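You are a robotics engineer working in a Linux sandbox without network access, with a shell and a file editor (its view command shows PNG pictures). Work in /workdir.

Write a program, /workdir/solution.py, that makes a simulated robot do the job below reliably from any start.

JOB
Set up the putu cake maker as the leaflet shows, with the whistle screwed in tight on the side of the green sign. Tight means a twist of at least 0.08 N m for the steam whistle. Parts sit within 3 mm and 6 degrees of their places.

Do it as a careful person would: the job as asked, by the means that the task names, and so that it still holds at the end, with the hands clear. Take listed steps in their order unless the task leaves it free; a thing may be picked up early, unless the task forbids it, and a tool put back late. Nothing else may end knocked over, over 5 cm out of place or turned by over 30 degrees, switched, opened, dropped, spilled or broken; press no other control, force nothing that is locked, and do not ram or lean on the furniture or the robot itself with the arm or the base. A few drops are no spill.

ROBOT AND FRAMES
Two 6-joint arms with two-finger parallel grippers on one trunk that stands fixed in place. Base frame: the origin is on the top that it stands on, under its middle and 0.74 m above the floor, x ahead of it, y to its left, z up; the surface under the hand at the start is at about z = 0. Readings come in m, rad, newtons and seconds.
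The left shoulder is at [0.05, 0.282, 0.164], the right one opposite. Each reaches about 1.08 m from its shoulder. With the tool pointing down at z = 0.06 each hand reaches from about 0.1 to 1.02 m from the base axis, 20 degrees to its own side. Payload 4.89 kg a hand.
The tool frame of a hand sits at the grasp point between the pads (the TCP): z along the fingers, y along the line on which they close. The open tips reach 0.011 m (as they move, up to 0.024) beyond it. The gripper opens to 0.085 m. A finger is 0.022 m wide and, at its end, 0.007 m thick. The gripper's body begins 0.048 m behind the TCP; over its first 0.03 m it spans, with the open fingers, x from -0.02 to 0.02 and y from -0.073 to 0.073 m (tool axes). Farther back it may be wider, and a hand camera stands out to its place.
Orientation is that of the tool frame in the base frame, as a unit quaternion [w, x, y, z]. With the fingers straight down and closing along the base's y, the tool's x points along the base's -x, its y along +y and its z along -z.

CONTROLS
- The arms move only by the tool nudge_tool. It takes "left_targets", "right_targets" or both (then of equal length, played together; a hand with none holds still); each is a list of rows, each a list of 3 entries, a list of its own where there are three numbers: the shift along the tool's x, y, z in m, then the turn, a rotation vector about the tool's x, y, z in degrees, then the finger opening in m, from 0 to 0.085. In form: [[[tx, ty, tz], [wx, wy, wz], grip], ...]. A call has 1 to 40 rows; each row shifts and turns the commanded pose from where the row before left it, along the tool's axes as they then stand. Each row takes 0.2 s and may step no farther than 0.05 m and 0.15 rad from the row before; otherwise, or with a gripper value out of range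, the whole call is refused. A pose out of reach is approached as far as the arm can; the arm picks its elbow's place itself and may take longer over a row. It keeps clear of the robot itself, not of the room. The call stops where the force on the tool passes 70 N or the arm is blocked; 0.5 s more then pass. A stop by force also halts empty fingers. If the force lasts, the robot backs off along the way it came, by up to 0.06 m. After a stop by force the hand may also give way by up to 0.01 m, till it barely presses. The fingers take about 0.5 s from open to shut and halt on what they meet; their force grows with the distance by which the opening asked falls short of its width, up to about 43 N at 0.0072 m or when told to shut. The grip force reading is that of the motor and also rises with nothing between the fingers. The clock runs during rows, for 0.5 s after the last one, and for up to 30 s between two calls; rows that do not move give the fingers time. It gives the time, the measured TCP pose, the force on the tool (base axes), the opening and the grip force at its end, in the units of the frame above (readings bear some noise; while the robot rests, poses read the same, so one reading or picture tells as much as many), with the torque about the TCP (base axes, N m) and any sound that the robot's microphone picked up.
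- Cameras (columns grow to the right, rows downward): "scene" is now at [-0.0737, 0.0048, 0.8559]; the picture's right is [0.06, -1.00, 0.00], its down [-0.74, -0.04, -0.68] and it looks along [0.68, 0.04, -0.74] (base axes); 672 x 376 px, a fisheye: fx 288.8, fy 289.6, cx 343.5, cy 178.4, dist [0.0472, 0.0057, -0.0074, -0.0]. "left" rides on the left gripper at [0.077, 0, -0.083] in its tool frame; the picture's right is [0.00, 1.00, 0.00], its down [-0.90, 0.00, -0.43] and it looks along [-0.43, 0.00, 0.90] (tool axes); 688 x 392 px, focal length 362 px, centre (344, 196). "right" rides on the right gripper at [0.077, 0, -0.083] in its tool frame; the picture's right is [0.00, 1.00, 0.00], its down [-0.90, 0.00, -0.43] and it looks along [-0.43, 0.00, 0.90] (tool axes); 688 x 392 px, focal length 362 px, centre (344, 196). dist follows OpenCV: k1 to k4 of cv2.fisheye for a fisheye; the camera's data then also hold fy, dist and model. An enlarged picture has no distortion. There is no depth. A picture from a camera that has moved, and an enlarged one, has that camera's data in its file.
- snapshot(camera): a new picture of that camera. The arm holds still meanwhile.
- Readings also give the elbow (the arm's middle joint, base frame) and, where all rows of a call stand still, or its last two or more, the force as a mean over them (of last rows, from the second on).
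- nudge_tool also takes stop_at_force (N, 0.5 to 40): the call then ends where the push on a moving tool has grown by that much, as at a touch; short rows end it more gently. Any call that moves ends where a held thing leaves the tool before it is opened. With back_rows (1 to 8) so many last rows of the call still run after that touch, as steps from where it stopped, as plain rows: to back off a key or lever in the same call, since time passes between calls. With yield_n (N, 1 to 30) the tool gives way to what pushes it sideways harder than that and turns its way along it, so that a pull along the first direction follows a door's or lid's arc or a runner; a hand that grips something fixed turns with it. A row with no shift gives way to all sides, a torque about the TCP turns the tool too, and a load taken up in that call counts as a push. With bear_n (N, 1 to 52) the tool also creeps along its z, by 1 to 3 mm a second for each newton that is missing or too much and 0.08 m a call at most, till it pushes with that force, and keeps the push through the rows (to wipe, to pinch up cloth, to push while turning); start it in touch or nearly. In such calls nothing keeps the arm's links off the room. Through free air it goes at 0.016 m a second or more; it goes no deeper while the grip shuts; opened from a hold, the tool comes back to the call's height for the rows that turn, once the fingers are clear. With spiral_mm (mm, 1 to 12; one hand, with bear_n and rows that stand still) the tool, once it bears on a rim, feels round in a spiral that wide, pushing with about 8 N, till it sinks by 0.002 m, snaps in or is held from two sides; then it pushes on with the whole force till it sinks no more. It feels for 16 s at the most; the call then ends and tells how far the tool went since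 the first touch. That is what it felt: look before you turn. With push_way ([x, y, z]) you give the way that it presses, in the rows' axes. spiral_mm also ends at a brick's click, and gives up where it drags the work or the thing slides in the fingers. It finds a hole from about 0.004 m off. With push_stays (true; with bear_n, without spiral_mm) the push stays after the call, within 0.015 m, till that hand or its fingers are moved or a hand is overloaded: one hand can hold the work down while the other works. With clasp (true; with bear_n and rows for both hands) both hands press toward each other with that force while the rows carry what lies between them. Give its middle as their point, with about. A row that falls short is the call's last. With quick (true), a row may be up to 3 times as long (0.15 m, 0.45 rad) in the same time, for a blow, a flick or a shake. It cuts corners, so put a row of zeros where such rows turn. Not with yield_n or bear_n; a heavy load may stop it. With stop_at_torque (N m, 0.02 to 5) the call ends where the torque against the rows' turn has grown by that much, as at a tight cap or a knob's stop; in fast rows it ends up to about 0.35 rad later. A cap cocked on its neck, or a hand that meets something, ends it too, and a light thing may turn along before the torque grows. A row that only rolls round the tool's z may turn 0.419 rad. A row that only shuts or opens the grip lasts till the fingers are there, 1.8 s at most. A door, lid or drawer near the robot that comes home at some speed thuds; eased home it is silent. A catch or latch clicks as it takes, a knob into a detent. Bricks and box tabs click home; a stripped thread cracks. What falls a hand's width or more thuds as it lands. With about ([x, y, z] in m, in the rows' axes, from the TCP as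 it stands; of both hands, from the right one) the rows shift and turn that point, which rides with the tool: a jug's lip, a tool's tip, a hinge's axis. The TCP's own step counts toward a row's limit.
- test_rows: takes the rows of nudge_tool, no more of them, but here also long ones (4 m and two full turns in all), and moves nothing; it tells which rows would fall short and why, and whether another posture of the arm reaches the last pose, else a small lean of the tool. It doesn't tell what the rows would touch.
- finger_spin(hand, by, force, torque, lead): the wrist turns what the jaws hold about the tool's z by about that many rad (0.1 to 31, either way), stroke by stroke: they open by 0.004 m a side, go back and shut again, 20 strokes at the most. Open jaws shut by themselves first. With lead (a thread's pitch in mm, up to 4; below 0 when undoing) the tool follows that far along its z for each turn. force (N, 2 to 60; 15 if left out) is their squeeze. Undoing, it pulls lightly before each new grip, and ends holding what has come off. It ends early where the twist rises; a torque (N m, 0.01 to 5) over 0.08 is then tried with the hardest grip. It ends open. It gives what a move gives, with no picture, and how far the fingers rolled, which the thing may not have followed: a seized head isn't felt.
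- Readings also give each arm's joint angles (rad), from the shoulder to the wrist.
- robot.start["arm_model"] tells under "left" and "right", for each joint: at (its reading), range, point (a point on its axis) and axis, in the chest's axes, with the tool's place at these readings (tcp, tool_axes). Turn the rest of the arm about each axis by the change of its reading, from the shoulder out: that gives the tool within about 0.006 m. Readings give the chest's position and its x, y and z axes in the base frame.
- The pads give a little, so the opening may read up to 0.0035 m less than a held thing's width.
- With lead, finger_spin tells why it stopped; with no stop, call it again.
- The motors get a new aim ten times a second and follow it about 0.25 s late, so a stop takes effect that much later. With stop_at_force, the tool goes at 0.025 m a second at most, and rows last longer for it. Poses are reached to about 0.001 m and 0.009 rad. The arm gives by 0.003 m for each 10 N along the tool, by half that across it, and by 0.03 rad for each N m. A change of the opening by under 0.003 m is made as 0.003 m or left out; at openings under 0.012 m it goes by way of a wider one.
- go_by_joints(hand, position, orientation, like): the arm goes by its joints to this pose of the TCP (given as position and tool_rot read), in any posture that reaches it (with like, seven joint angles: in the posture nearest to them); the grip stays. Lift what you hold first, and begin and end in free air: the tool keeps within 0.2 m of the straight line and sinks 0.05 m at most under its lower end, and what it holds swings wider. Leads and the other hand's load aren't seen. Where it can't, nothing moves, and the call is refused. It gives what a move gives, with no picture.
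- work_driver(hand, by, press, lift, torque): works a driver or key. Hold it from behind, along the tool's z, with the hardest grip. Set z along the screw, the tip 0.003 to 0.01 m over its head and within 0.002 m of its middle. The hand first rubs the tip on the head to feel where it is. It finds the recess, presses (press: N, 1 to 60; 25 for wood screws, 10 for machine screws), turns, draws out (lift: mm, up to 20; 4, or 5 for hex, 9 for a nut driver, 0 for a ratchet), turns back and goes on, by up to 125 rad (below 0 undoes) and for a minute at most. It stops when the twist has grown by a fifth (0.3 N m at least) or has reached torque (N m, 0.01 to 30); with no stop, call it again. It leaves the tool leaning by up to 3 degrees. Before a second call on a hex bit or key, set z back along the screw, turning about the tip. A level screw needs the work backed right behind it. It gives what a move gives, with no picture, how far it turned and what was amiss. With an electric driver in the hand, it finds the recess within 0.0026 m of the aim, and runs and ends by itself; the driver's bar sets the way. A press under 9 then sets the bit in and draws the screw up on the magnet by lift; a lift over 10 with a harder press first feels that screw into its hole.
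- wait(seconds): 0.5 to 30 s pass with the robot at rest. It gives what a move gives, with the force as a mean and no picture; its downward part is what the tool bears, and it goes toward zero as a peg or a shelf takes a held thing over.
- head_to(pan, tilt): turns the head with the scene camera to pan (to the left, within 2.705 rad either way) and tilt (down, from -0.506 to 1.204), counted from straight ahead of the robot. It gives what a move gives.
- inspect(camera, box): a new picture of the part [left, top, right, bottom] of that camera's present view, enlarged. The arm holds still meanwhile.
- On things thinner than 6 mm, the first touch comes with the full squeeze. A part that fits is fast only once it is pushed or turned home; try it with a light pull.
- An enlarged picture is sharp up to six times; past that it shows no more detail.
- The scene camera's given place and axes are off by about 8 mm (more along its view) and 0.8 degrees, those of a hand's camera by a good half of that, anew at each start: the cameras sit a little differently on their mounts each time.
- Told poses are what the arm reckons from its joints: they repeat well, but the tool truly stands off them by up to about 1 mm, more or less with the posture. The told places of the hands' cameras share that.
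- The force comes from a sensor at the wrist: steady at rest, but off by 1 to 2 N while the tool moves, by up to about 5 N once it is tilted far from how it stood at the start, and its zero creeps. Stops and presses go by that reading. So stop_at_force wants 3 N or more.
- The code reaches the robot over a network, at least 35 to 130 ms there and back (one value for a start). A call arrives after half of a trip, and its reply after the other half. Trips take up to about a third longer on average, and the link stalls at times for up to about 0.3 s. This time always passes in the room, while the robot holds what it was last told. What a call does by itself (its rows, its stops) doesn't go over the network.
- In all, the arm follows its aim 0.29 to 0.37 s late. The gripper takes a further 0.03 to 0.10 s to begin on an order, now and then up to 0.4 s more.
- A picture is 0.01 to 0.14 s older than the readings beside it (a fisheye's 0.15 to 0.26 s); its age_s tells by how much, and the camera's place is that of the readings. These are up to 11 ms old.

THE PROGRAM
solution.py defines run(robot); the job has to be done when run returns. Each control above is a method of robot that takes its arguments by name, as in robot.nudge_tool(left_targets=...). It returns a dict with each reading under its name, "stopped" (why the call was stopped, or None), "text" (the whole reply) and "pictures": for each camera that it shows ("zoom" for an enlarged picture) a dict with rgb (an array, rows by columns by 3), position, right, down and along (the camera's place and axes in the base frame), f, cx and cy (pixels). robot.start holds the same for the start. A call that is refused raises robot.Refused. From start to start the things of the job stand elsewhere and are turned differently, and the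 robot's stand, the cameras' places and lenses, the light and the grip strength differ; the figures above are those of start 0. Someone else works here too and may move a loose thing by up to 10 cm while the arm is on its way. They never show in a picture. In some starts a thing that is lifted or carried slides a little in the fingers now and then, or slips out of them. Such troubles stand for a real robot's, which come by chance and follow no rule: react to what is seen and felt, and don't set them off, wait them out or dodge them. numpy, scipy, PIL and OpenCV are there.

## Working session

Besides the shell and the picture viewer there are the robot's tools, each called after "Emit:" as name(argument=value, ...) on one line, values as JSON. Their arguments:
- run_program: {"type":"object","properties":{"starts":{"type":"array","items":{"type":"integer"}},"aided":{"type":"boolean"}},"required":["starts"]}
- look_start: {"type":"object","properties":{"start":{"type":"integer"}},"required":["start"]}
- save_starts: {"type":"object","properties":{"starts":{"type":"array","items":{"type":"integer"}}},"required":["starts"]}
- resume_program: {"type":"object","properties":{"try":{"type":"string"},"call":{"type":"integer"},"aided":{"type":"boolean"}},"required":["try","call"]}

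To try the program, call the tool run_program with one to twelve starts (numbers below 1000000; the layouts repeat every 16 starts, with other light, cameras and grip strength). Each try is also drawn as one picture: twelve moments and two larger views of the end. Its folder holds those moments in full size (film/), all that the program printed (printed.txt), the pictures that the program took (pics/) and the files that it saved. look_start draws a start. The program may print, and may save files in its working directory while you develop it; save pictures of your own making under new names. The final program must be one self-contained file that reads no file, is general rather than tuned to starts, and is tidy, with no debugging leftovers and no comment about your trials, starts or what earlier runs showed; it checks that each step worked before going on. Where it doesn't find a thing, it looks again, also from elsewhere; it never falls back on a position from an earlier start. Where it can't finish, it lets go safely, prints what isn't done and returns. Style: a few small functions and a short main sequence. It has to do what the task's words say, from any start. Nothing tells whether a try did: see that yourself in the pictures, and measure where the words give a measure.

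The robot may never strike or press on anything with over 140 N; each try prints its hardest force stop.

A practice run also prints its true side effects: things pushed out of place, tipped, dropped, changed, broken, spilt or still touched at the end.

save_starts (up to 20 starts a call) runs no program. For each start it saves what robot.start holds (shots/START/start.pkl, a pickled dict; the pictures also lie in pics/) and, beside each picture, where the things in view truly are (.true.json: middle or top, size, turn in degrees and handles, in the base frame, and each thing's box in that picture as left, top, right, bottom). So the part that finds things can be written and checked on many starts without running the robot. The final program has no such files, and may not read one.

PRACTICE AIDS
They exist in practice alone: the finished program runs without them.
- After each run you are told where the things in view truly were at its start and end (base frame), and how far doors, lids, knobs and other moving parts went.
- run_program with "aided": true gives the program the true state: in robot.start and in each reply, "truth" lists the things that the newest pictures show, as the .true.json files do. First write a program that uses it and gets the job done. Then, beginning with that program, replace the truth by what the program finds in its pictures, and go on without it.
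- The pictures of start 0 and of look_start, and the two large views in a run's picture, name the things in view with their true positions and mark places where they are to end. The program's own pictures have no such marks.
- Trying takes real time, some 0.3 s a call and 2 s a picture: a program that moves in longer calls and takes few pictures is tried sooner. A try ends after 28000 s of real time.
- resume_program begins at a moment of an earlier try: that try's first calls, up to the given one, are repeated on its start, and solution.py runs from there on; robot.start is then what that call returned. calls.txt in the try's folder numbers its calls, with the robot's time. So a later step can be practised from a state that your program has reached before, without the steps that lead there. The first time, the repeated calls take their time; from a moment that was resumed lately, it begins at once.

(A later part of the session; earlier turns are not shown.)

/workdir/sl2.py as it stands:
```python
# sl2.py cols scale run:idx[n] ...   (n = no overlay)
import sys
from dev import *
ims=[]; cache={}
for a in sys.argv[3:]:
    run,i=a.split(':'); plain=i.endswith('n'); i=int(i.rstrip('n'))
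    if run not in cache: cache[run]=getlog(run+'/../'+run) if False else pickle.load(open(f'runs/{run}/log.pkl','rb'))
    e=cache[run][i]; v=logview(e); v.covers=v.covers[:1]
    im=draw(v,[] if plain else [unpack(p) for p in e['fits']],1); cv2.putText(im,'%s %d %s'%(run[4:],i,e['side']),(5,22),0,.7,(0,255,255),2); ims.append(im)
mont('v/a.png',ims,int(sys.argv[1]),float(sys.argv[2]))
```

Emit:
run_program(starts=[49,50,51,53,54,56,59,60], aided=true)

```text
start 49: the program ran to its end; ended at 748 s after 388 calls; force stops 0; side effects: none; picture: runs/031_start49/film.png
truly, at the start (base frame, m): putu boiler middle [0.275, -0.23, 0.05], turned -90.0 degrees; boiler lid middle [0.43, -0.23, 0.03], turned -90.0 degrees; steam nozzle middle [0.249, 0.126, 0.032], turned 145.0 degrees; brass strainer middle [0.173, -0.016, 0.023], turned -180.0 degrees; putu bamboo mould middle [0.26, -0.463, 0.042], turned -132.0 degrees; steam nozzle middle [0.296, 0.011, 0.032], turned -142.0 degrees; brass strainer middle [0.348, 0.151, 0.023], turned -174.0 degrees; putu bamboo mould middle [0.363, -0.529, 0.042], turned -19.0 degrees; steam nozzle middle [0.372, -0.025, 0.034], turned -90.0 degrees; brass strainer middle [0.319, 0.089, 0.023], turned -47.0 degrees; putu bamboo mould middle [0.375, -0.416, 0.042], turned -117.0 degrees; steam nozzle middle [0.442, 0.02, 0.027], turned -65.0 degrees; brass strainer middle [0.427, 0.146, 0.023], turned 121.0 degrees; putu bamboo mould middle [0.472, -0.519, 0.042], turned -167.0 degrees; steam whistle middle [0.295, -0.54, 0.049], turned -90.0 degrees; blue work board middle [0.335, -0.23, 0.014], turned -90.0 degrees
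truly, at the end (base frame, m): putu boiler middle [0.294, -0.214, 0.05], turned -90.0 degrees; boiler lid middle [0.294, -0.213, 0.095], turned -90.0 degrees; steam nozzle middle [0.294, -0.256, 0.096], turned 100.0 degrees; brass strainer middle [0.293, -0.107, 0.115], turned -180.0 degrees; putu bamboo mould middle [0.295, -0.318, 0.136], turned 135.0 degrees; steam nozzle middle [0.294, -0.169, 0.096], turned -97.0 degrees; brass strainer middle [0.294, -0.257, 0.115], turned -170.0 degrees; putu bamboo mould middle [0.294, -0.168, 0.136], turned -48.0 degrees; steam nozzle middle [0.293, -0.107, 0.096], turned -104.0 degrees; brass strainer middle [0.293, -0.168, 0.115], turned -48.0 degrees; putu bamboo mould middle [0.293, -0.107, 0.136], turned -100.0 degrees; steam nozzle middle [0.294, -0.319, 0.096], turned 133.0 degrees; brass strainer middle [0.295, -0.318, 0.115], turned 122.0 degrees; putu bamboo mould middle [0.293, -0.257, 0.136], turned -167.0 degrees; steam whistle middle [0.254, -0.213, 0.111], turned -57.0 degrees
c272 p58 right TESTDROP mould.; c310 p66 right TESTDROP mould.; c386 p83 The putu cake maker is set up.
real 1430 s, cpu 147 s, sim 748 s, calls 388, pictures 84

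start 50: the program ran to its end; ended at 327 s after 183 calls; force stops 0; side effects: none; picture: runs/031_start50/film.png
truly, at the start (base frame, m): putu boiler middle [0.249, -0.168, 0.05], turned 108.0 degrees; boiler lid middle [0.43, -0.105, 0.03], turned -91.0 degrees; steam nozzle middle [0.175, 0.117, 0.032], turned -117.0 degrees; brass strainer middle [0.232, 0.268, 0.023], turned 9.0 degrees; putu bamboo mould middle [0.204, -0.388, 0.042], turned 12.0 degrees; steam nozzle middle [0.299, 0.102, 0.034], turned -91.0 degrees; brass strainer middle [0.301, 0.187, 0.023], turned -91.0 degrees; putu bamboo mould middle [0.428, -0.412, 0.042], turned -84.0 degrees; steam nozzle middle [0.463, 0.232, 0.032], turned 71.0 degrees; brass strainer middle [0.366, 0.138, 0.023], turned -124.0 degrees; putu bamboo mould middle [0.548, -0.348, 0.018], turned 91.0 degrees; steam nozzle middle [0.336, 0.255, 0.032], turned -167.0 degrees; brass strainer middle [0.495, 0.087, 0.023], turned 142.0 degrees; putu bamboo mould middle [0.348, -0.442, 0.042], turned 32.0 degrees; steam whistle middle [0.29, -0.412, 0.049], turned -91.0 degrees; putu cake maker leaflet middle [0.635, 0.16, 0.133], turned -90.0 degrees
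truly, at the end (base frame, m): putu boiler middle [0.249, -0.168, 0.05], turned 108.0 degrees; boiler lid middle [0.25, -0.168, 0.095], turned 108.0 degrees; steam nozzle middle [0.175, 0.117, 0.032], turned -117.0 degrees; brass strainer middle [0.232, 0.268, 0.023], turned 9.0 degrees; putu bamboo mould middle [0.204, -0.388, 0.042], turned 12.0 degrees; steam nozzle middle [0.299, 0.102, 0.034], turned -91.0 degrees; brass strainer middle [0.301, 0.187, 0.023], turned -91.0 degrees; putu bamboo mould middle [0.428, -0.412, 0.042], turned -84.0 degrees; steam nozzle middle [0.463, 0.232, 0.032], turned 71.0 degrees; brass strainer middle [0.366, 0.138, 0.023], turned -124.0 degrees; putu bamboo mould middle [0.548, -0.348, 0.018], turned 91.0 degrees; steam nozzle middle [0.336, 0.255, 0.032], turned -167.0 degrees; brass strainer middle [0.495, 0.087, 0.023], turned 142.0 degrees; putu bamboo mould middle [0.348, -0.442, 0.042], turned 32.0 degrees; steam whistle middle [0.295, -0.351, 0.021], turned -61.0 degrees
c80 p25 right TESTDROP whistle.; c93 p30 there is no way to grip a whistle.; c106 p35 there is no way to grip a whistle.; c119 p40 there is no way to grip a whistle.; c132 p45 there is no way to grip a whistle.; c145 p50 there is no way to grip a whistle.; c158 p55 there is no way to grip a whistle.; c171 p60 there is no way to grip a whistle.; c181 p64 Not done: there is no way to grip a whistle. On lid so far: [].
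real 638 s, cpu 129 s, sim 327 s, calls 183, pictures 65

start 51: the program ran to its end; ended at 897 s after 469 calls; force stops 0; side effects: none; picture: runs/031_start51/film.png
truly, at the start (base frame, m): putu boiler middle [0.274, -0.146, 0.05], turned -92.0 degrees; boiler lid middle [0.435, -0.195, 0.03], turned -100.0 degrees; steam nozzle middle [0.177, 0.12, 0.032], turned 82.0 degrees; brass strainer middle [0.193, 0.225, 0.023], turned 148.0 degrees; putu bamboo mould middle [0.219, -0.469, 0.042], turned -118.0 degrees; steam nozzle middle [0.456, 0.013, 0.032], turned -72.0 degrees; brass strainer middle [0.303, 0.144, 0.023], turned -92.0 degrees; steam nozzle middle [0.38, 0.102, 0.027], turned 110.0 degrees; brass strainer middle [0.438, 0.227, 0.023], turned -10.0 degrees; putu bamboo mould middle [0.342, -0.406, 0.042], turned 102.0 degrees; steam nozzle middle [0.365, 0.168, 0.032], turned -173.0 degrees; brass strainer middle [0.353, 0.234, 0.023], turned 121.0 degrees; putu bamboo mould middle [0.457, -0.423, 0.042], turned 28.0 degrees; steam whistle middle [0.284, -0.456, 0.049], turned -92.0 degrees; putu cake maker leaflet middle [0.635, 0.11, 0.133], turned -90.0 degrees; blue work board middle [0.334, -0.147, 0.014], turned -92.0 degrees
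truly, at the end (base frame, m): putu boiler middle [0.274, -0.146, 0.05], turned -92.0 degrees; boiler lid middle [0.273, -0.145, 0.095], turned -92.0 degrees; steam nozzle middle [0.274, -0.101, 0.096], turned 141.0 degrees; brass strainer middle [0.269, -0.251, 0.115], turned -92.0 degrees; putu bamboo mould middle [0.271, -0.188, 0.136], turned -105.0 degrees; steam nozzle middle [0.276, -0.038, 0.096], turned -74.0 degrees; brass strainer middle [0.276, -0.038, 0.115], turned -94.0 degrees; putu bamboo mould middle [0.27, -0.251, 0.136], turned -97.0 degrees; steam nozzle middle [0.27, -0.251, 0.096], turned -50.0 degrees; brass strainer middle [0.271, -0.188, 0.115], turned -13.0 degrees; putu bamboo mould middle [0.276, -0.038, 0.136], turned 101.0 degrees; steam nozzle middle [0.271, -0.189, 0.096], turned 141.0 degrees; brass strainer middle [0.274, -0.101, 0.115], turned 120.0 degrees; putu bamboo mould middle [0.274, -0.101, 0.136], turned 71.0 degrees; steam whistle middle [0.233, -0.144, 0.111], turned -55.0 degrees
c90 p32 right TESTDROP whistle.; c111 p38 right TESTDROP whistle.; c132 p44 right TESTDROP whistle.; c467 p106 The putu cake maker is set up.
real 1620 s, cpu 200 s, sim 897 s, calls 469, pictures 107

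start 53: the program ran to its end; ended at 471 s after 252 calls; force stops 0; side effects: none; picture: runs/031_start53/film.png
truly, at the start (base frame, m): putu boiler middle [0.241, -0.15, 0.05], turned -104.0 degrees; boiler lid middle [0.43, -0.13, 0.03], turned -90.0 degrees; steam nozzle middle [0.22, 0.075, 0.034], turned -90.0 degrees; brass strainer middle [0.187, 0.172, 0.023], turned 151.0 degrees; steam nozzle middle [0.441, 0.234, 0.032], turned 88.0 degrees; brass strainer middle [0.296, 0.16, 0.023], turned -90.0 degrees; putu bamboo mould middle [0.282, -0.39, 0.042], turned 147.0 degrees; steam nozzle middle [0.415, 0.05, 0.033], turned 97.0 degrees; brass strainer middle [0.346, 0.227, 0.023], turned 98.0 degrees; putu bamboo mould middle [0.327, -0.484, 0.042], turned 83.0 degrees; steam nozzle middle [0.494, 0.054, 0.032], turned 54.0 degrees; brass strainer middle [0.364, 0.143, 0.023], turned -112.0 degrees; putu bamboo mould middle [0.466, -0.383, 0.042], turned 75.0 degrees; steam whistle middle [0.295, -0.44, 0.049], turned -90.0 degrees; putu cake maker leaflet middle [0.635, 0.11, 0.133], turned -90.0 degrees
truly, at the end (base frame, m): putu boiler middle [0.255, -0.138, 0.05], turned -103.0 degrees; boiler lid middle [0.256, -0.137, 0.095], turned -103.0 degrees; steam nozzle middle [0.22, 0.075, 0.034], turned -90.0 degrees; brass strainer middle [0.187, 0.172, 0.023], turned 151.0 degrees; putu bamboo mould middle [0.207, -0.383, 0.042], turned 137.0 degrees; steam nozzle middle [0.441, 0.234, 0.032], turned 88.0 degrees; brass strainer middle [0.296, 0.16, 0.023], turned -90.0 degrees; putu bamboo mould middle [0.282, -0.39, 0.042], turned 147.0 degrees; steam nozzle middle [0.415, 0.049, 0.032], turned 97.0 degrees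; brass strainer middle [0.346, 0.227, 0.023], turned 98.0 degrees; putu bamboo mould middle [0.327, -0.484, 0.042], turned 83.0 degrees; steam nozzle middle [0.494, 0.054, 0.032], turned 54.0 degrees; brass strainer middle [0.364, 0.143, 0.023], turned -112.0 degrees; putu bamboo mould middle [0.466, -0.383, 0.042], turned 75.0 degrees; steam whistle middle [0.436, -0.071, 0.021], turned -106.0 degrees
c96 p29 right TESTDROP whistle.; c109 p34 there is no way to grip a whistle.; c123 p38 there is no way to grip a whistle.; c148 p44 left TESTDROP whistle.; c180 p51 whistle is no longer where it was.; c192 p55 whistle is no longer where it was.; c213 p59 left TESTDROP whistle.; c238 p69 there is no way to grip a whistle.; c250 p73 Not done: there is no way to grip a whistle. On lid so far: [].
real 887 s, cpu 162 s, sim 471 s, calls 252, pictures 74

start 54: the program ran to its end; ended at 692 s after 369 calls; force stops 0; side effects: none; picture: runs/031_start54/film.png
truly, at the start (base frame, m): putu boiler middle [0.276, -0.178, 0.05], turned -90.0 degrees; boiler lid middle [0.517, -0.3, 0.029], turned -172.0 degrees; steam nozzle middle [0.176, 0.036, 0.032], turned 127.0 degrees; brass strainer middle [0.19, 0.178, 0.023], turned -35.0 degrees; steam nozzle middle [0.418, -0.154, 0.032], turned -148.0 degrees; brass strainer middle [0.334, 0.205, 0.023], turned 53.0 degrees; putu bamboo mould middle [0.332, -0.386, 0.042], turned 12.0 degrees; steam nozzle middle [0.31, 0.093, 0.032], turned 104.0 degrees; brass strainer middle [0.467, 0.183, 0.023], turned 158.0 degrees; steam nozzle middle [0.469, -0.072, 0.032], turned 45.0 degrees; brass strainer middle [0.417, 0.096, 0.023], turned 119.0 degrees; putu bamboo mould middle [0.408, -0.428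, 0.042], turned 43.0 degrees; putu cake maker leaflet middle [0.632, 0.018, 0.133], turned -90.0 degrees; blue work board middle [0.336, -0.178, 0.014], turned -90.0 degrees
truly, at the end (base frame, m): putu boiler middle [0.276, -0.178, 0.05], turned -90.0 degrees; boiler lid middle [0.276, -0.177, 0.095], turned -90.0 degrees; steam nozzle middle [0.276, -0.071, 0.096], turned 127.0 degrees; brass strainer middle [0.276, -0.133, 0.115], turned -147.0 degrees; putu bamboo mould middle [0.276, -0.222, 0.136], turned 165.0 degrees; steam nozzle middle [0.275, -0.133, 0.096], turned -103.0 degrees; brass strainer middle [0.276, -0.221, 0.115], turned 57.0 degrees; putu bamboo mould middle [0.275, -0.071, 0.136], turned 13.0 degrees; steam nozzle middle [0.276, -0.284, 0.096], turned 164.0 degrees; brass strainer middle [0.277, -0.284, 0.115], turned 160.0 degrees; putu bamboo mould middle [0.277, -0.284, 0.136], turned -180.0 degrees; steam nozzle middle [0.276, -0.221, 0.096], turned 1.0 degrees; brass strainer middle [0.276, -0.071, 0.115], turned 122.0 degrees; putu bamboo mould middle [0.276, -0.133, 0.136], turned -2.0 degrees; steam whistle middle [0.236, -0.177, 0.111], turned -74.0 degrees
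c209 p47 right TESTDROP strainer.; c367 p76 The putu cake maker is set up.
real 1275 s, cpu 121 s, sim 692 s, calls 369, pictures 77

start 56: the program ran to its end; ended at 432 s after 233 calls; force stops 0; side effects: none; picture: runs/031_start56/film.png
truly, at the start (base frame, m): putu boiler middle [0.215, -0.054, 0.05], turned -120.0 degrees; boiler lid middle [0.437, -0.046, 0.03], turned -90.0 degrees; steam nozzle middle [0.19, 0.22, 0.032], turned -13.0 degrees; putu bamboo mould middle [0.227, -0.311, 0.042], turned -96.0 degrees; steam nozzle middle [0.406, 0.227, 0.032], turned -66.0 degrees; brass strainer middle [0.422, 0.337, 0.023], turned 5.0 degrees; putu bamboo mould middle [0.325, -0.444, 0.042], turned -31.0 degrees; steam nozzle middle [0.38, 0.16, 0.034], turned -90.0 degrees; brass strainer middle [0.334, 0.242, 0.023], turned 82.0 degrees; putu bamboo mould middle [0.505, -0.324, 0.042], turned 163.0 degrees; steam nozzle middle [0.456, 0.159, 0.034], turned -90.0 degrees; brass strainer middle [0.475, 0.248, 0.023], turned -178.0 degrees; putu bamboo mould middle [0.384, -0.221, 0.042], turned -127.0 degrees; steam whistle middle [0.3, -0.355, 0.049], turned -90.0 degrees; blue work board middle [0.342, -0.045, 0.014], turned -90.0 degrees; putu cake maker leaflet middle [0.63, 0.194, 0.133], turned -91.0 degrees
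truly, at the end (base frame, m): putu boiler middle [0.215, -0.054, 0.05], turned -120.0 degrees; boiler lid middle [0.215, -0.054, 0.095], turned -120.0 degrees; steam nozzle middle [0.19, 0.22, 0.032], turned -13.0 degrees; brass strainer middle [0.202, 0.293, 0.023], turned 170.0 degrees; putu bamboo mould middle [0.227, -0.311, 0.042], turned -96.0 degrees; steam nozzle middle [0.406, 0.227, 0.032], turned -66.0 degrees; brass strainer middle [0.422, 0.337, 0.023], turned 5.0 degrees; putu bamboo mould middle [0.325, -0.444, 0.042], turned -31.0 degrees; steam nozzle middle [0.38, 0.16, 0.034], turned -90.0 degrees; brass strainer middle [0.334, 0.242, 0.023], turned 82.0 degrees; putu bamboo mould middle [0.505, -0.324, 0.042], turned 163.0 degrees; steam nozzle middle [0.456, 0.159, 0.034], turned -90.0 degrees; brass strainer middle [0.475, 0.248, 0.023], turned -178.0 degrees; putu bamboo mould middle [0.384, -0.221, 0.042], turned -127.0 degrees; steam whistle middle [0.242, -0.212, 0.021], turned -142.0 degrees
c97 p32 right TESTDROP whistle.; c112 p37 there is no way to grip whistle.; c129 p42 there is no way to grip whistle.; c148 p49 there is no way to grip whistle.; c166 p55 there is no way to grip whistle.; c183 p60 there is no way to grip whistle.; c200 p65 there is no way to grip whistle.; c217 p70 there is no way to grip a whistle.; c231 p76 Not done: there is no way to grip a whistle. On lid so far: [].
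real 792 s, cpu 159 s, sim 432 s, calls 233, pictures 77

start 59: the program ran to its end; ended at 360 s after 225 calls; force stops 0; side effects: none; picture: runs/031_start59/film.png
truly, at the start (base frame, m): putu boiler middle [0.275, -0.13, 0.05], turned -90.0 degrees; boiler lid middle [0.43, -0.13, 0.03], turned -90.0 degrees; steam nozzle middle [0.254, 0.227, 0.032], turned -99.0 degrees; brass strainer middle [0.178, 0.09, 0.023], turned 173.0 degrees; putu bamboo mould middle [0.227, -0.384, 0.042], turned -116.0 degrees; steam nozzle middle [0.296, 0.075, 0.034], turned -90.0 degrees; brass strainer middle [0.357, 0.14, 0.023], turned -76.0 degrees; putu bamboo mould middle [0.502, -0.406, 0.042], turned -96.0 degrees; steam nozzle middle [0.358, 0.217, 0.032], turned 96.0 degrees; brass strainer middle [0.469, 0.236, 0.023], turned 174.0 degrees; putu bamboo mould middle [0.395, -0.46, 0.042], turned -78.0 degrees; steam nozzle middle [0.448, 0.075, 0.034], turned -90.0 degrees; brass strainer middle [0.486, 0.164, 0.023], turned 108.0 degrees; putu bamboo mould middle [0.426, -0.382, 0.042], turned -173.0 degrees; steam whistle middle [0.295, -0.44, 0.049], turned -90.0 degrees; putu cake maker leaflet middle [0.627, 0.107, 0.133], turned -90.0 degrees
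truly, at the end (base frame, m): putu boiler middle [0.275, -0.13, 0.05], turned -90.0 degrees; boiler lid middle [0.276, -0.13, 0.095], turned -90.0 degrees; steam nozzle middle [0.254, 0.227, 0.032], turned -99.0 degrees; brass strainer middle [0.178, 0.09, 0.023], turned 173.0 degrees; putu bamboo mould middle [0.227, -0.384, 0.042], turned -116.0 degrees; steam nozzle middle [0.296, 0.075, 0.034], turned -90.0 degrees; brass strainer middle [0.357, 0.14, 0.023], turned -76.0 degrees; putu bamboo mould middle [0.502, -0.406, 0.042], turned -96.0 degrees; steam nozzle middle [0.358, 0.217, 0.032], turned 96.0 degrees; brass strainer middle [0.469, 0.236, 0.023], turned 174.0 degrees; putu bamboo mould middle [0.395, -0.46, 0.042], turned -78.0 degrees; steam nozzle middle [0.448, 0.075, 0.034], turned -90.0 degrees; brass strainer middle [0.486, 0.164, 0.023], turned 108.0 degrees; putu bamboo mould middle [0.426, -0.382, 0.042], turned -173.0 degrees; steam whistle middle [0.264, -0.303, 0.021], turned 169.0 degrees
c85 p27 right TESTDROP whistle.; c223 p91 Not done: a whistle is nowhere in sight. On lid so far: [].
real 712 s, cpu 154 s, sim 360 s, calls 225, pictures 92

start 60: the program ran to its end; ended at 1107 s after 556 calls; force stops 0; side effects: putu strainer0 is still touched; picture: runs/031_start60/film.png
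truly, at the start (base frame, m): putu boiler middle [0.167, -0.044, 0.05], turned 82.0 degrees; boiler lid middle [0.43, -0.03, 0.03], turned -90.0 degrees; brass strainer middle [0.212, 0.222, 0.023], turned 135.0 degrees; putu bamboo mould middle [0.273, -0.254, 0.042], turned 9.0 degrees; steam nozzle middle [0.296, 0.175, 0.034], turned -90.0 degrees; brass strainer middle [0.402, 0.284, 0.023], turned -37.0 degrees; steam nozzle middle [0.488, 0.242, 0.032], turned 164.0 degrees; brass strainer middle [0.391, 0.211, 0.023], turned 108.0 degrees; putu bamboo mould middle [0.391, -0.271, 0.042], turned -81.0 degrees; steam nozzle middle [0.498, 0.335, 0.032], turned 14.0 degrees; brass strainer middle [0.339, 0.344, 0.023], turned -72.0 degrees; putu bamboo mould middle [0.477, -0.305, 0.042], turned -170.0 degrees; steam whistle middle [0.295, -0.34, 0.049], turned -90.0 degrees; putu cake maker leaflet middle [0.635, 0.21, 0.133], turned -90.0 degrees; blue work board middle [0.335, -0.03, 0.014], turned -90.0 degrees
truly, at the end (base frame, m): putu boiler middle [0.201, -0.045, 0.05], turned 82.0 degrees; boiler lid middle [0.201, -0.045, 0.095], turned 82.0 degrees; steam nozzle middle [0.185, -0.149, 0.096], turned 128.0 degrees; brass strainer middle [0.36, 0.285, 0.559], turned 154.0 degrees; putu bamboo mould middle [0.273, -0.254, 0.042], turned 9.0 degrees; steam nozzle middle [0.216, 0.06, 0.096], turned 95.0 degrees; brass strainer middle [0.195, -0.088, 0.115], turned -45.0 degrees; putu bamboo mould middle [0.372, -0.408, 0.042], turned 177.0 degrees; steam nozzle middle [0.195, -0.088, 0.096], turned -159.0 degrees; brass strainer middle [0.185, -0.149, 0.115], turned 4.0 degrees; putu bamboo mould middle [0.391, -0.271, 0.042], turned -81.0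 degrees; steam nozzle middle [0.207, -0.002, 0.096], turned -41.0 degrees; brass strainer middle [0.207, -0.002, 0.115], turned 69.0 degrees; putu bamboo mould middle [0.477, -0.305, 0.042], turned -170.0 degrees; steam whistle middle [0.24, -0.05, 0.111], turned 102.0 degrees; blue work board middle [0.335, -0.03, 0.014], turned -90.0 degrees
DEV LIMIT
c74 p25 right TESTDROP lid.; c124 p35 right TESTDROP whistle.; c146 p43 there is no way to grip whistle.; c162 p51 there is no way to grip a whistle.; c185 p58 there is no way to grip whistle.; c218 p75 there is no way to grip whistle.; c233 p80 there is no way to grip a whistle.; c297 p99 left TESTDROP nozzle.; c390 p117 left row 24 (left hand): held thing left tool.; c506 p142 there is no way to grip strainer.; c528 p147 there is no place for strainer.; c539 p150 there is no place for strainer.; c548 p153 there is no place for strainer.; c556 p155 there is no place for strainer.
real 1852 s, cpu 322 s, sim 1107 s, calls 556, pictures 156
```

```bash
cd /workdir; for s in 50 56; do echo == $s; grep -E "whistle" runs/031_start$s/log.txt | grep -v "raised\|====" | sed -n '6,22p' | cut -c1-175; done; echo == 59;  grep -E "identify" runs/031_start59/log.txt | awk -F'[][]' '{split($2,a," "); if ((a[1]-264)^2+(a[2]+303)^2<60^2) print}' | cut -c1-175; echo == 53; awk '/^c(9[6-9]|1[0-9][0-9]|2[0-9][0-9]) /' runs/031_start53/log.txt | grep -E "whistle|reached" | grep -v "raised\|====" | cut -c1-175
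```

```text
== 50
c80 t130 p25 ## Mishap: the right arm was stopped: TESTDROP whistle.
c89 t139 p28 identify [ 292. -374.   13.] -> whistle [ 295.8 -350.8   20.4] tilt 87 yaw 71.7 score 0.40 err [ 0.8  0.2 -0.6] (true tilt 87)
c90 t139 p29 identify [ 291. -415.   13.] -> whistle [ 288.2 -406.2   43.3] tilt 1 yaw 0.0 score 0.06 err [ -6.8 -55.2  22.3] (true tilt 87)
c93 t154 p30 identify [ 296. -351.   11.] -> whistle [ 295.7 -350.2   19.4] tilt 83 yaw 74.5 score 0.43 err [ 0.7  0.8 -1.6] (true tilt 87)
c93 t154 p30 recheck True whistle [ 295.7 -350.2   19.4] tilt 83 yaw 75.1 score 0.44 moved [ 0.1  0.7 -2.6] 3.2 deg err [ 0.7  0.8 -1.6] (true tilt 87)
c93 t154 p30 ## Mishap: there is no way to grip a whistle.
c102 t163 p33 identify [ 296. -350.    9.] -> whistle [ 295.9 -350.6   19.7] tilt 86 yaw 81.1 score 0.43 err [ 0.9  0.4 -1.3] (true tilt 87)
c102 t163 p33 recheck True whistle [ 295.8 -350.6   19.9] tilt 86 yaw 73.1 score 0.43 moved [-0.  -0.5  1.9] 2.6 deg err [ 0.8  0.4 -1.1] (true tilt 87)
c103 t163 p34 identify [ 290. -415.   13.] -> whistle [ 290.7 -404.8   42.2] tilt 2 yaw 0.0 score 0.08 err [ -4.3 -53.8  21.2] (true tilt 87)
c106 t177 p35 identify [ 296. -351.   11.] -> whistle [ 295.6 -350.2   18.9] tilt 85 yaw 80.3 score 0.38 err [ 0.6  0.8 -2.1] (true tilt 87)
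c106 t177 p35 recheck True whistle [ 295.6 -350.2   18.9] tilt 85 yaw 74.3 score 0.38 moved [-0.1  0.5 -1.7] 1.3 deg err [ 0.6  0.8 -2.1] (true tilt 87)
c106 t177 p35 ## Mishap: there is no way to grip a whistle.
c115 t188 p38 identify [ 296. -350.    9.] -> whistle [ 295.6 -350.4   19.4] tilt 86 yaw 72.7 score 0.42 err [ 0.6  0.6 -1.6] (true tilt 87)
c115 t188 p38 recheck True whistle [ 295.6 -350.4   19.4] tilt 86 yaw 73.2 score 0.42 moved [-0.1 -0.3  1.1] 1.2 deg err [ 0.6  0.6 -1.6] (true tilt 87)
c116 t188 p39 identify [ 290. -415.   13.] -> whistle [ 290.7 -404.9   42.6] tilt 1 yaw -0.0 score 0.08 err [ -4.3 -53.9  21.6] (true tilt 87)
c119 t205 p40 identify [ 296. -350.   10.] -> whistle [ 295.8 -350.    18.7] tilt 84 yaw 73.8 score 0.35 err [ 0.8  1.  -2.3] (true tilt 87)
c119 t205 p40 recheck False whistle [ 295.6 -350.4   19.4] tilt 86 yaw 73.2 score 0.35 moved [0. 0. 0.] 0.0 deg err [ 0.6  0.6 -1.6] (true tilt 87)
== 56
c97 t148 p32 ## Mishap: the right arm was stopped: TESTDROP whistle.
c106 t155 p35 identify [ 232. -192.   13.] -> whistle [ 245.6 -210.5   21.5] tilt 87 yaw 116.9 score 0.37 err [3.6 1.5 0.5] (true tilt 87)
c107 t155 p36 identify [ 304. -357.   13.] -> whistle [ 312.3 -345.3   22. ] tilt 95 yaw 1.2 score 0.11 err [  70.3 -133.3    1. ] (true tilt 87)
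c112 t178 p37 recheck True whistle [ 241.9 -213.6   15.5] tilt 90 yaw -45.0 score 0.49 moved [-3.7 -3.2 -4.3] 3.4 deg err [-0.1 -1.6 -5.5] (true tilt 87)
c112 t178 p37 ## Mishap: there is no way to grip the whistle.
c123 t195 p40 identify [ 242. -214.    6.] -> whistle [ 245.3 -210.4   22.3] tilt 87 yaw 116.5 score 0.38 err [3.3 1.6 1.3] (true tilt 87)
c123 t195 p40 recheck True whistle [ 245.3 -210.4   22.3] tilt 87 yaw 116.5 score 0.38 moved [3.3 3.3 5.2] 3.3 deg err [3.3 1.6 1.3] (true tilt 87)
c129 t216 p42 recheck True whistle [ 242.1 -213.5   15.4] tilt 90 yaw -41.0 score 0.48 moved [-3.1 -3.1 -5.2] 3.3 deg err [ 0.1 -1.5 -5.6] (true tilt 87)
c129 t216 p42 ## Mishap: there is no way to grip the whistle.
c140 t234 p45 identify [ 242. -214.    6.] -> whistle [ 243.1 -211.6   17.2] tilt 87 yaw 127.0 score 0.29 err [ 1.1  0.4 -3.8] (true tilt 87)
c140 t234 p45 recheck False whistle [ 242.1 -213.5   15.4] tilt 90 yaw -41.0 score 0.29 moved [0. 0. 0.] 0.0 deg err [ 0.1 -1.5 -5.6] (true tilt 87)
c141 t234 p46 identify [ 233. -193.   13.] -> whistle [ 243.3 -211.3   13.8] tilt 87 yaw 117.2 score 0.29 err [ 1.3  0.7 -7.2] (true tilt 87)
c142 t234 p47 identify [ 255. -232.   13.] -> whistle [ 245.1 -210.6   21.5] tilt 87 yaw 116.8 score 0.39 err [3.1 1.4 0.5] (true tilt 87)
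c148 t258 p49 recheck True whistle [ 242.3 -213.6   15. ] tilt 90 yaw -42.0 score 0.46 moved [-2.8 -3.  -4.8] 3.2 deg err [ 0.3 -1.6 -6. ] (true tilt 87)
c148 t258 p49 ## Mishap: there is no way to grip the whistle.
c159 t274 p52 identify [ 242. -214.    5.] -> whistle [ 244.  -210.5   15.9] tilt 87 yaw 126.4 score 0.24 err [ 2.   1.5 -5.1] (true tilt 87)
c159 t274 p52 recheck False whistle [ 242.3 -213.6   15. ] tilt 90 yaw -42.0 score 0.28 moved [0. 0. 0.] 0.0 deg err [ 0.3 -1.6 -6. ] (true tilt 87)
== 59
c95 t131 p31 identify [ 260. -325.   13.] -> whistle [ 264.1 -306.5   21.7] tilt 87 yaw 90.7 score 0.10 err [ 0.1 -3.5  0.7] (true tilt 87)
c100 t141 p34 identify [ 266. -305.   13.] -> strainer [ 267.9 -307.3   33.4] tilt 79 yaw 0.1 score 0.09 err [  89.9 -397.3   10.4] (true tilt 0)
c107 t154 p39 identify [ 268. -305.   13.] -> nozzle [ 304.1 -312.2   32.7] tilt 2 yaw 0.0 score 0.11 err [   8.1 -387.2   -1.3] (true tilt 0)
c121 t176 p45 identify [ 266. -287.   13.] -> whistle [ 263.8 -302.9   17.7] tilt 87 yaw 71.4 score 0.32 err [-0.2  0.1 -3.3] (true tilt 87)
c122 t176 p46 identify [ 259. -323.   13.] -> whistle [ 264.2 -303.1   18.4] tilt 87 yaw 79.8 score 0.34 err [ 0.2 -0.1 -2.6] (true tilt 87)
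c126 t188 p48 identify [ 257. -314.   13.] -> strainer [ 259.7 -311.    32.7] tilt 74 yaw 157.5 score 0.08 err [  81.7 -401.     9.7] (true tilt 0)
c139 t207 p53 identify [ 270. -282.   13.] -> whistle [ 266.2 -298.4    7. ] tilt 84 yaw 79.5 score 0.28 err [  2.2   4.6 -14. ] (true tilt 87)
c140 t207 p54 identify [ 261. -323.   13.] -> whistle [ 265.1 -301.4   16.4] tilt 85 yaw 74.3 score 0.24 err [ 1.1  1.6 -4.6] (true tilt 87)
c164 t253 p64 identify [ 263. -329.   13.] -> strainer [ 264.2 -312.9   14.1] tilt 6 yaw 0.2 score 0.08 err [  86.2 -402.9   -8.9] (true tilt 0)
c171 t261 p69 identify [ 265. -327.   13.] -> whistle [ 237.8 -282.3   42.9] tilt 2 yaw 0.1 score 0.10 err [-26.2  20.7  21.9] (true tilt 87)
c186 t286 p76 identify [ 272. -283.   13.] -> whistle [ 265.7 -301.3   16.8] tilt 85 yaw 72.4 score 0.29 err [ 1.7  1.7 -4.2] (true tilt 87)
c187 t286 p77 identify [ 263. -321.   13.] -> whistle [ 266.  -300.9   15.5] tilt 86 yaw 80.2 score 0.27 err [ 2.   2.1 -5.5] (true tilt 87)
c191 t297 p79 identify [ 254. -276.   91.] -> whistle [ 275.5 -272.4  106.7] tilt 93 yaw 6.2 score 0.14 err [11.5 30.6 85.7] (true tilt 87)
c204 t319 p84 identify [ 263. -323.   13.] -> whistle [ 263.9 -302.5   22.5] tilt 88 yaw 73.4 score 0.23 err [-0.1  0.5  1.5] (true tilt 87)
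== 53
c96 t155 p29    nudge_tool stopped: TESTDROP whistle [0.9, -0.8, -0.9] [0.11, 0.16, -0.01]
c96 t155 p29 ## Mishap: the right arm was stopped: TESTDROP whistle.
c105 t162 p32 identify [ 218. -153.   91.] -> whistle [ 228.2 -174.3   93.1] tilt 87 yaw 105.2 score 0.37 err [ 1.2 -0.3 -5.9] (true tilt 87)
c109 t182 p34 identify [ 228. -174.   84.] -> whistle [ 228.1 -173.7   96.6] tilt 86 yaw 107.2 score 0.37 err [ 1.1  0.3 -2.4] (true tilt 87)
c109 t182 p34 recheck True whistle [ 228.1 -173.7   96.3] tilt 86 yaw 106.2 score 0.38 moved [-0.2  0.7  2.5] 1.5 deg err [ 1.1  0.3 -2.7] (true tilt 87)
c109 t182 p34 ## Mishap: there is no way to grip a whistle.
c118 t194 p37 identify [ 228. -173.   87.] -> whistle [ 226.1 -172.4   92.3] tilt 85 yaw 108.4 score 0.34 err [-0.9  1.6 -6.7] (true tilt 87)
c118 t194 p37 recheck True whistle [ 227.  -172.4   95.3] tilt 84 yaw 106.5 score 0.41 moved [-1.1  1.4 -1.9] 1.7 deg err [ 0.   1.6 -3.7] (true tilt 87)
c123 t216 p38 identify [ 227. -172.   85.] -> whistle [ 227.3 -174.    96.7] tilt 85 yaw 108.2 score 0.38 err [ 0.3 -0.  -2.3] (true tilt 87)
c123 t216 p38 recheck True whistle [ 227.3 -174.    96.4] tilt 85 yaw 106.4 score 0.38 moved [ 0.3 -1.6  1.7] 1.0 deg err [ 0.3  0.  -2.6] (true tilt 87)
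c123 t216 p38 ## Mishap: there is no way to grip a whistle.
c134 t231 p41 identify [ 227. -174.   87.] -> whistle [ 228.1 -173.4   97.3] tilt 86 yaw 108.1 score 0.38 err [ 1.1  0.6 -1.7] (true tilt 87)
c134 t231 p41 recheck True whistle [ 228.  -173.2   96.7] tilt 85 yaw 106.5 score 0.40 moved [0.7 0.8 0. ] 0.4 deg err [ 1.   0.8 -2.3] (true tilt 87)
c135 t231 p42 identify [ 301. -451.   13.] -> whistle [ 286.4 -412.    40.3] tilt 9 yaw 0.3 score 0.09 err [  59.4 -238.   -58.7] (true tilt 87)
c141 t257 p44 recheck True whistle [ 226.  -174.7   97.3] tilt 87 yaw 105.5 score 0.45 moved [-1.8 -1.5  1.7] 2.2 deg err [-1.  -0.7 -1.7] (true tilt 87)
c144 t261 p44 reached left lean 3 grasp [-14.2   0.   29.5] slant 90 w 0.059000000000000004
c146 t264 p44 took whistle grip 58.7 -> 58.7
c146 t264 p44 put whistle  [  0. -40.  -9.] None
c146 t264 p44 put whistle REST [-60.  80.  12.] None
c148 t268 p44    nudge_tool stopped: TESTDROP whistle [-0.6, 0.0, 0.1] [0.0, -0.1, 0.0]
c148 t268 p44 ## Mishap: the left arm was stopped: TESTDROP whistle.
c159 t282 p47 identify [ 216. -233.   91.] -> whistle [ 242.2 -232.5   99.5] tilt 84 yaw 171.0 score 0.36 err [1.2 0.5 0.5] (true tilt 87)
c163 t295 p49 identify [ 246. -233.   89.] -> whistle [ 242.1 -233.    96.6] tilt 87 yaw 170.8 score 0.38 err [ 1.1  0.  -2.4] (true tilt 87)
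c163 t295 p49 recheck True whistle [ 242.  -233.    96.8] tilt 87 yaw 169.2 score 0.39 moved [-0.  -0.1 -1.1] 3.3 deg err [ 1.   0.  -2.2] (true tilt 87)
c166 t301 p49 reached right lean 3 grasp [-20.4   0.   47. ] slant 90 w 0.019
c168 t304 p49 took whistle grip 18.8 -> 18.8
c168 t304 p49 put whistle  [  0. -40.  -9.] None
c168 t304 p49 put whistle REST [-60.  80.  12.] None
c171 t307 p50 load whistle [414.3 -68.3  56.6] tilt 87 yaw -176.3 score 0.42 slid [-0.   0.7 -1. ] 0.3 deg err [ 0.3  0.7 -0.4] (true tilt 87)
c177 t316 p50 put whistle REST [-60.  80.  12.] [ 29.6 -29.1  -1.1]
c180 t321 p51 identify [419. -69.  11.] -> whistle [413.8 -69.4  20.7] tilt 86 yaw -179.9 score 0.27 err [-0.2  0.6 -0.3] (true tilt 87)
c180 t321 p51 recheck False whistle [414.6 -69.3  20. ] tilt 87 yaw -176.3 score 0.28 moved [0. 0. 0.] 0.0 deg err [ 0.6  0.7 -1. ] (true tilt 87)
c180 t321 p51 ## Mishap: the whistle is no longer where it was.
c189 t338 p54 identify [415. -69.  11.] -> whistle [414.5 -70.4  17.9] tilt 89 yaw 179.7 score 0.41 err [ 0.5 -0.4 -3.1] (true tilt 87)
c189 t338 p54 recheck True whistle [414.5 -70.4  17.9] tilt 89 yaw 179.7 score 0.41 moved [-0.  -1.1 -0.9] 2.5 deg err [ 0.5 -0.4 -3.1] (true tilt 87)
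c192 t348 p55 identify [419. -70.   9.] -> whistle [416.1 -69.8  16.7] tilt 88 yaw -179.6 score 0.34 err [ 2.1  0.2 -4.3] (true tilt 87)
c192 t348 p55 recheck False whistle [414.5 -70.4  17.9] tilt 89 yaw 179.7 score 0.34 moved [0. 0. 0.] 0.0 deg err [ 0.5 -0.4 -3.1] (true tilt 87)
c192 t348 p55 ## Mishap: the whistle is no longer where it was.
c201 t359 p58 identify [415. -71.   9.] -> whistle [414.7 -70.   16.9] tilt 88 yaw -179.8 score 0.40 err [ 0.7 -0.  -4.1] (true tilt 87)
c201 t359 p58 recheck True whistle [414.7 -70.   16.9] tilt 88 yaw -179.8 score 0.40 moved [ 0.1 -0.1 -1.5] 1.2 deg err [ 0.7 -0.  -4.1] (true tilt 87)
c206 t376 p59 identify [411. -70.   8.] -> whistle [411.8 -70.5  15.8] tilt 85 yaw -179.7 score 0.40 err [-2.2 -0.5 -5.2] (true tilt 87)
c206 t376 p59 recheck True whistle [412.1 -70.5  16.3] tilt 85 yaw 179.8 score 0.41 moved [-2.7 -0.3 -2.1] 2.9 deg err [-1.9 -0.5 -4.7] (true tilt 87)
c209 t381 p59 reached left lean 5 grasp [-20.4   0.   47. ] slant 90 w 0.019
c211 t384 p59 took whistle grip 18.8 -> 18.8
c211 t384 p59 put whistle  [  0. -40.  -9.] None
c211 t384 p59 put whistle REST [-60.  80.  12.] None
c213 t387 p59    nudge_tool stopped: TESTDROP whistle [0.1, 0.2, -0.2] [-0.01, 0.0, -0.01]
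c213 t387 p59 ## Mishap: the left arm was stopped: TESTDROP whistle.
c223 t403 p62 identify [415. -71.  13.] -> whistle [436.1 -71.3   9.7] tilt 89 yaw -179.7 score 0.33 err [  0.1  -0.3 -11.3] (true tilt 87)
c224 t403 p63 identify [460. -71.  13.] -> whistle [436.3 -71.4  12.2] tilt 90 yaw -10.3 score 0.34 err [ 0.3 -0.4 -8.8] (true tilt 87)
c230 t418 p65 identify [420. -68.  13.] -> whistle [441.2 -69.4   9.6] tilt 88 yaw -179.8 score 0.36 err [  5.2   1.6 -11.4] (true tilt 87)
c238 t446 p69 identify [441. -69.   0.] -> whistle [435.7 -72.    9.7] tilt 83 yaw 179.5 score 0.30 err [ -0.3  -1.  -11.3] (true tilt 87)
c238 t446 p69 recheck False whistle [441.2 -69.4   9.6] tilt 88 yaw -179.8 score 0.32 moved [0. 0. 0.] 0.0 deg err [  5.2   1.6 -11.4] (true tilt 87)
c238 t446 p69 ## Mishap: there is no way to grip a whistle.
c249 t461 p72 identify [414. -70.  13.] -> whistle [436.1 -71.3  21.9] tilt 88 yaw -179.0 score 0.29 err [ 0.1 -0.3  0.9] (true tilt 87)
c250 t461 p73 identify [460. -71.  13.] -> whistle [436.2 -70.7  20.9] tilt 88 yaw 179.1 score 0.23 err [ 0.2  0.3 -0.1] (true tilt 87)
c250 t461 p73 ## Not done: there is no way to grip a whistle. On the lid so far: [].
```

```bash
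cd /workdir && OMP_NUM_THREADS=1 python3 sl2.py 3 0.75 031_start50:30n 031_start56:37n 031_start56:37 031_start59:31n 031_start59:34n 031_start59:45n 031_start53:51n 031_start53:62n 031_start53:62 031_start53:59n 031_start53:59 031_start53:44n
```

```text
(no output)
```

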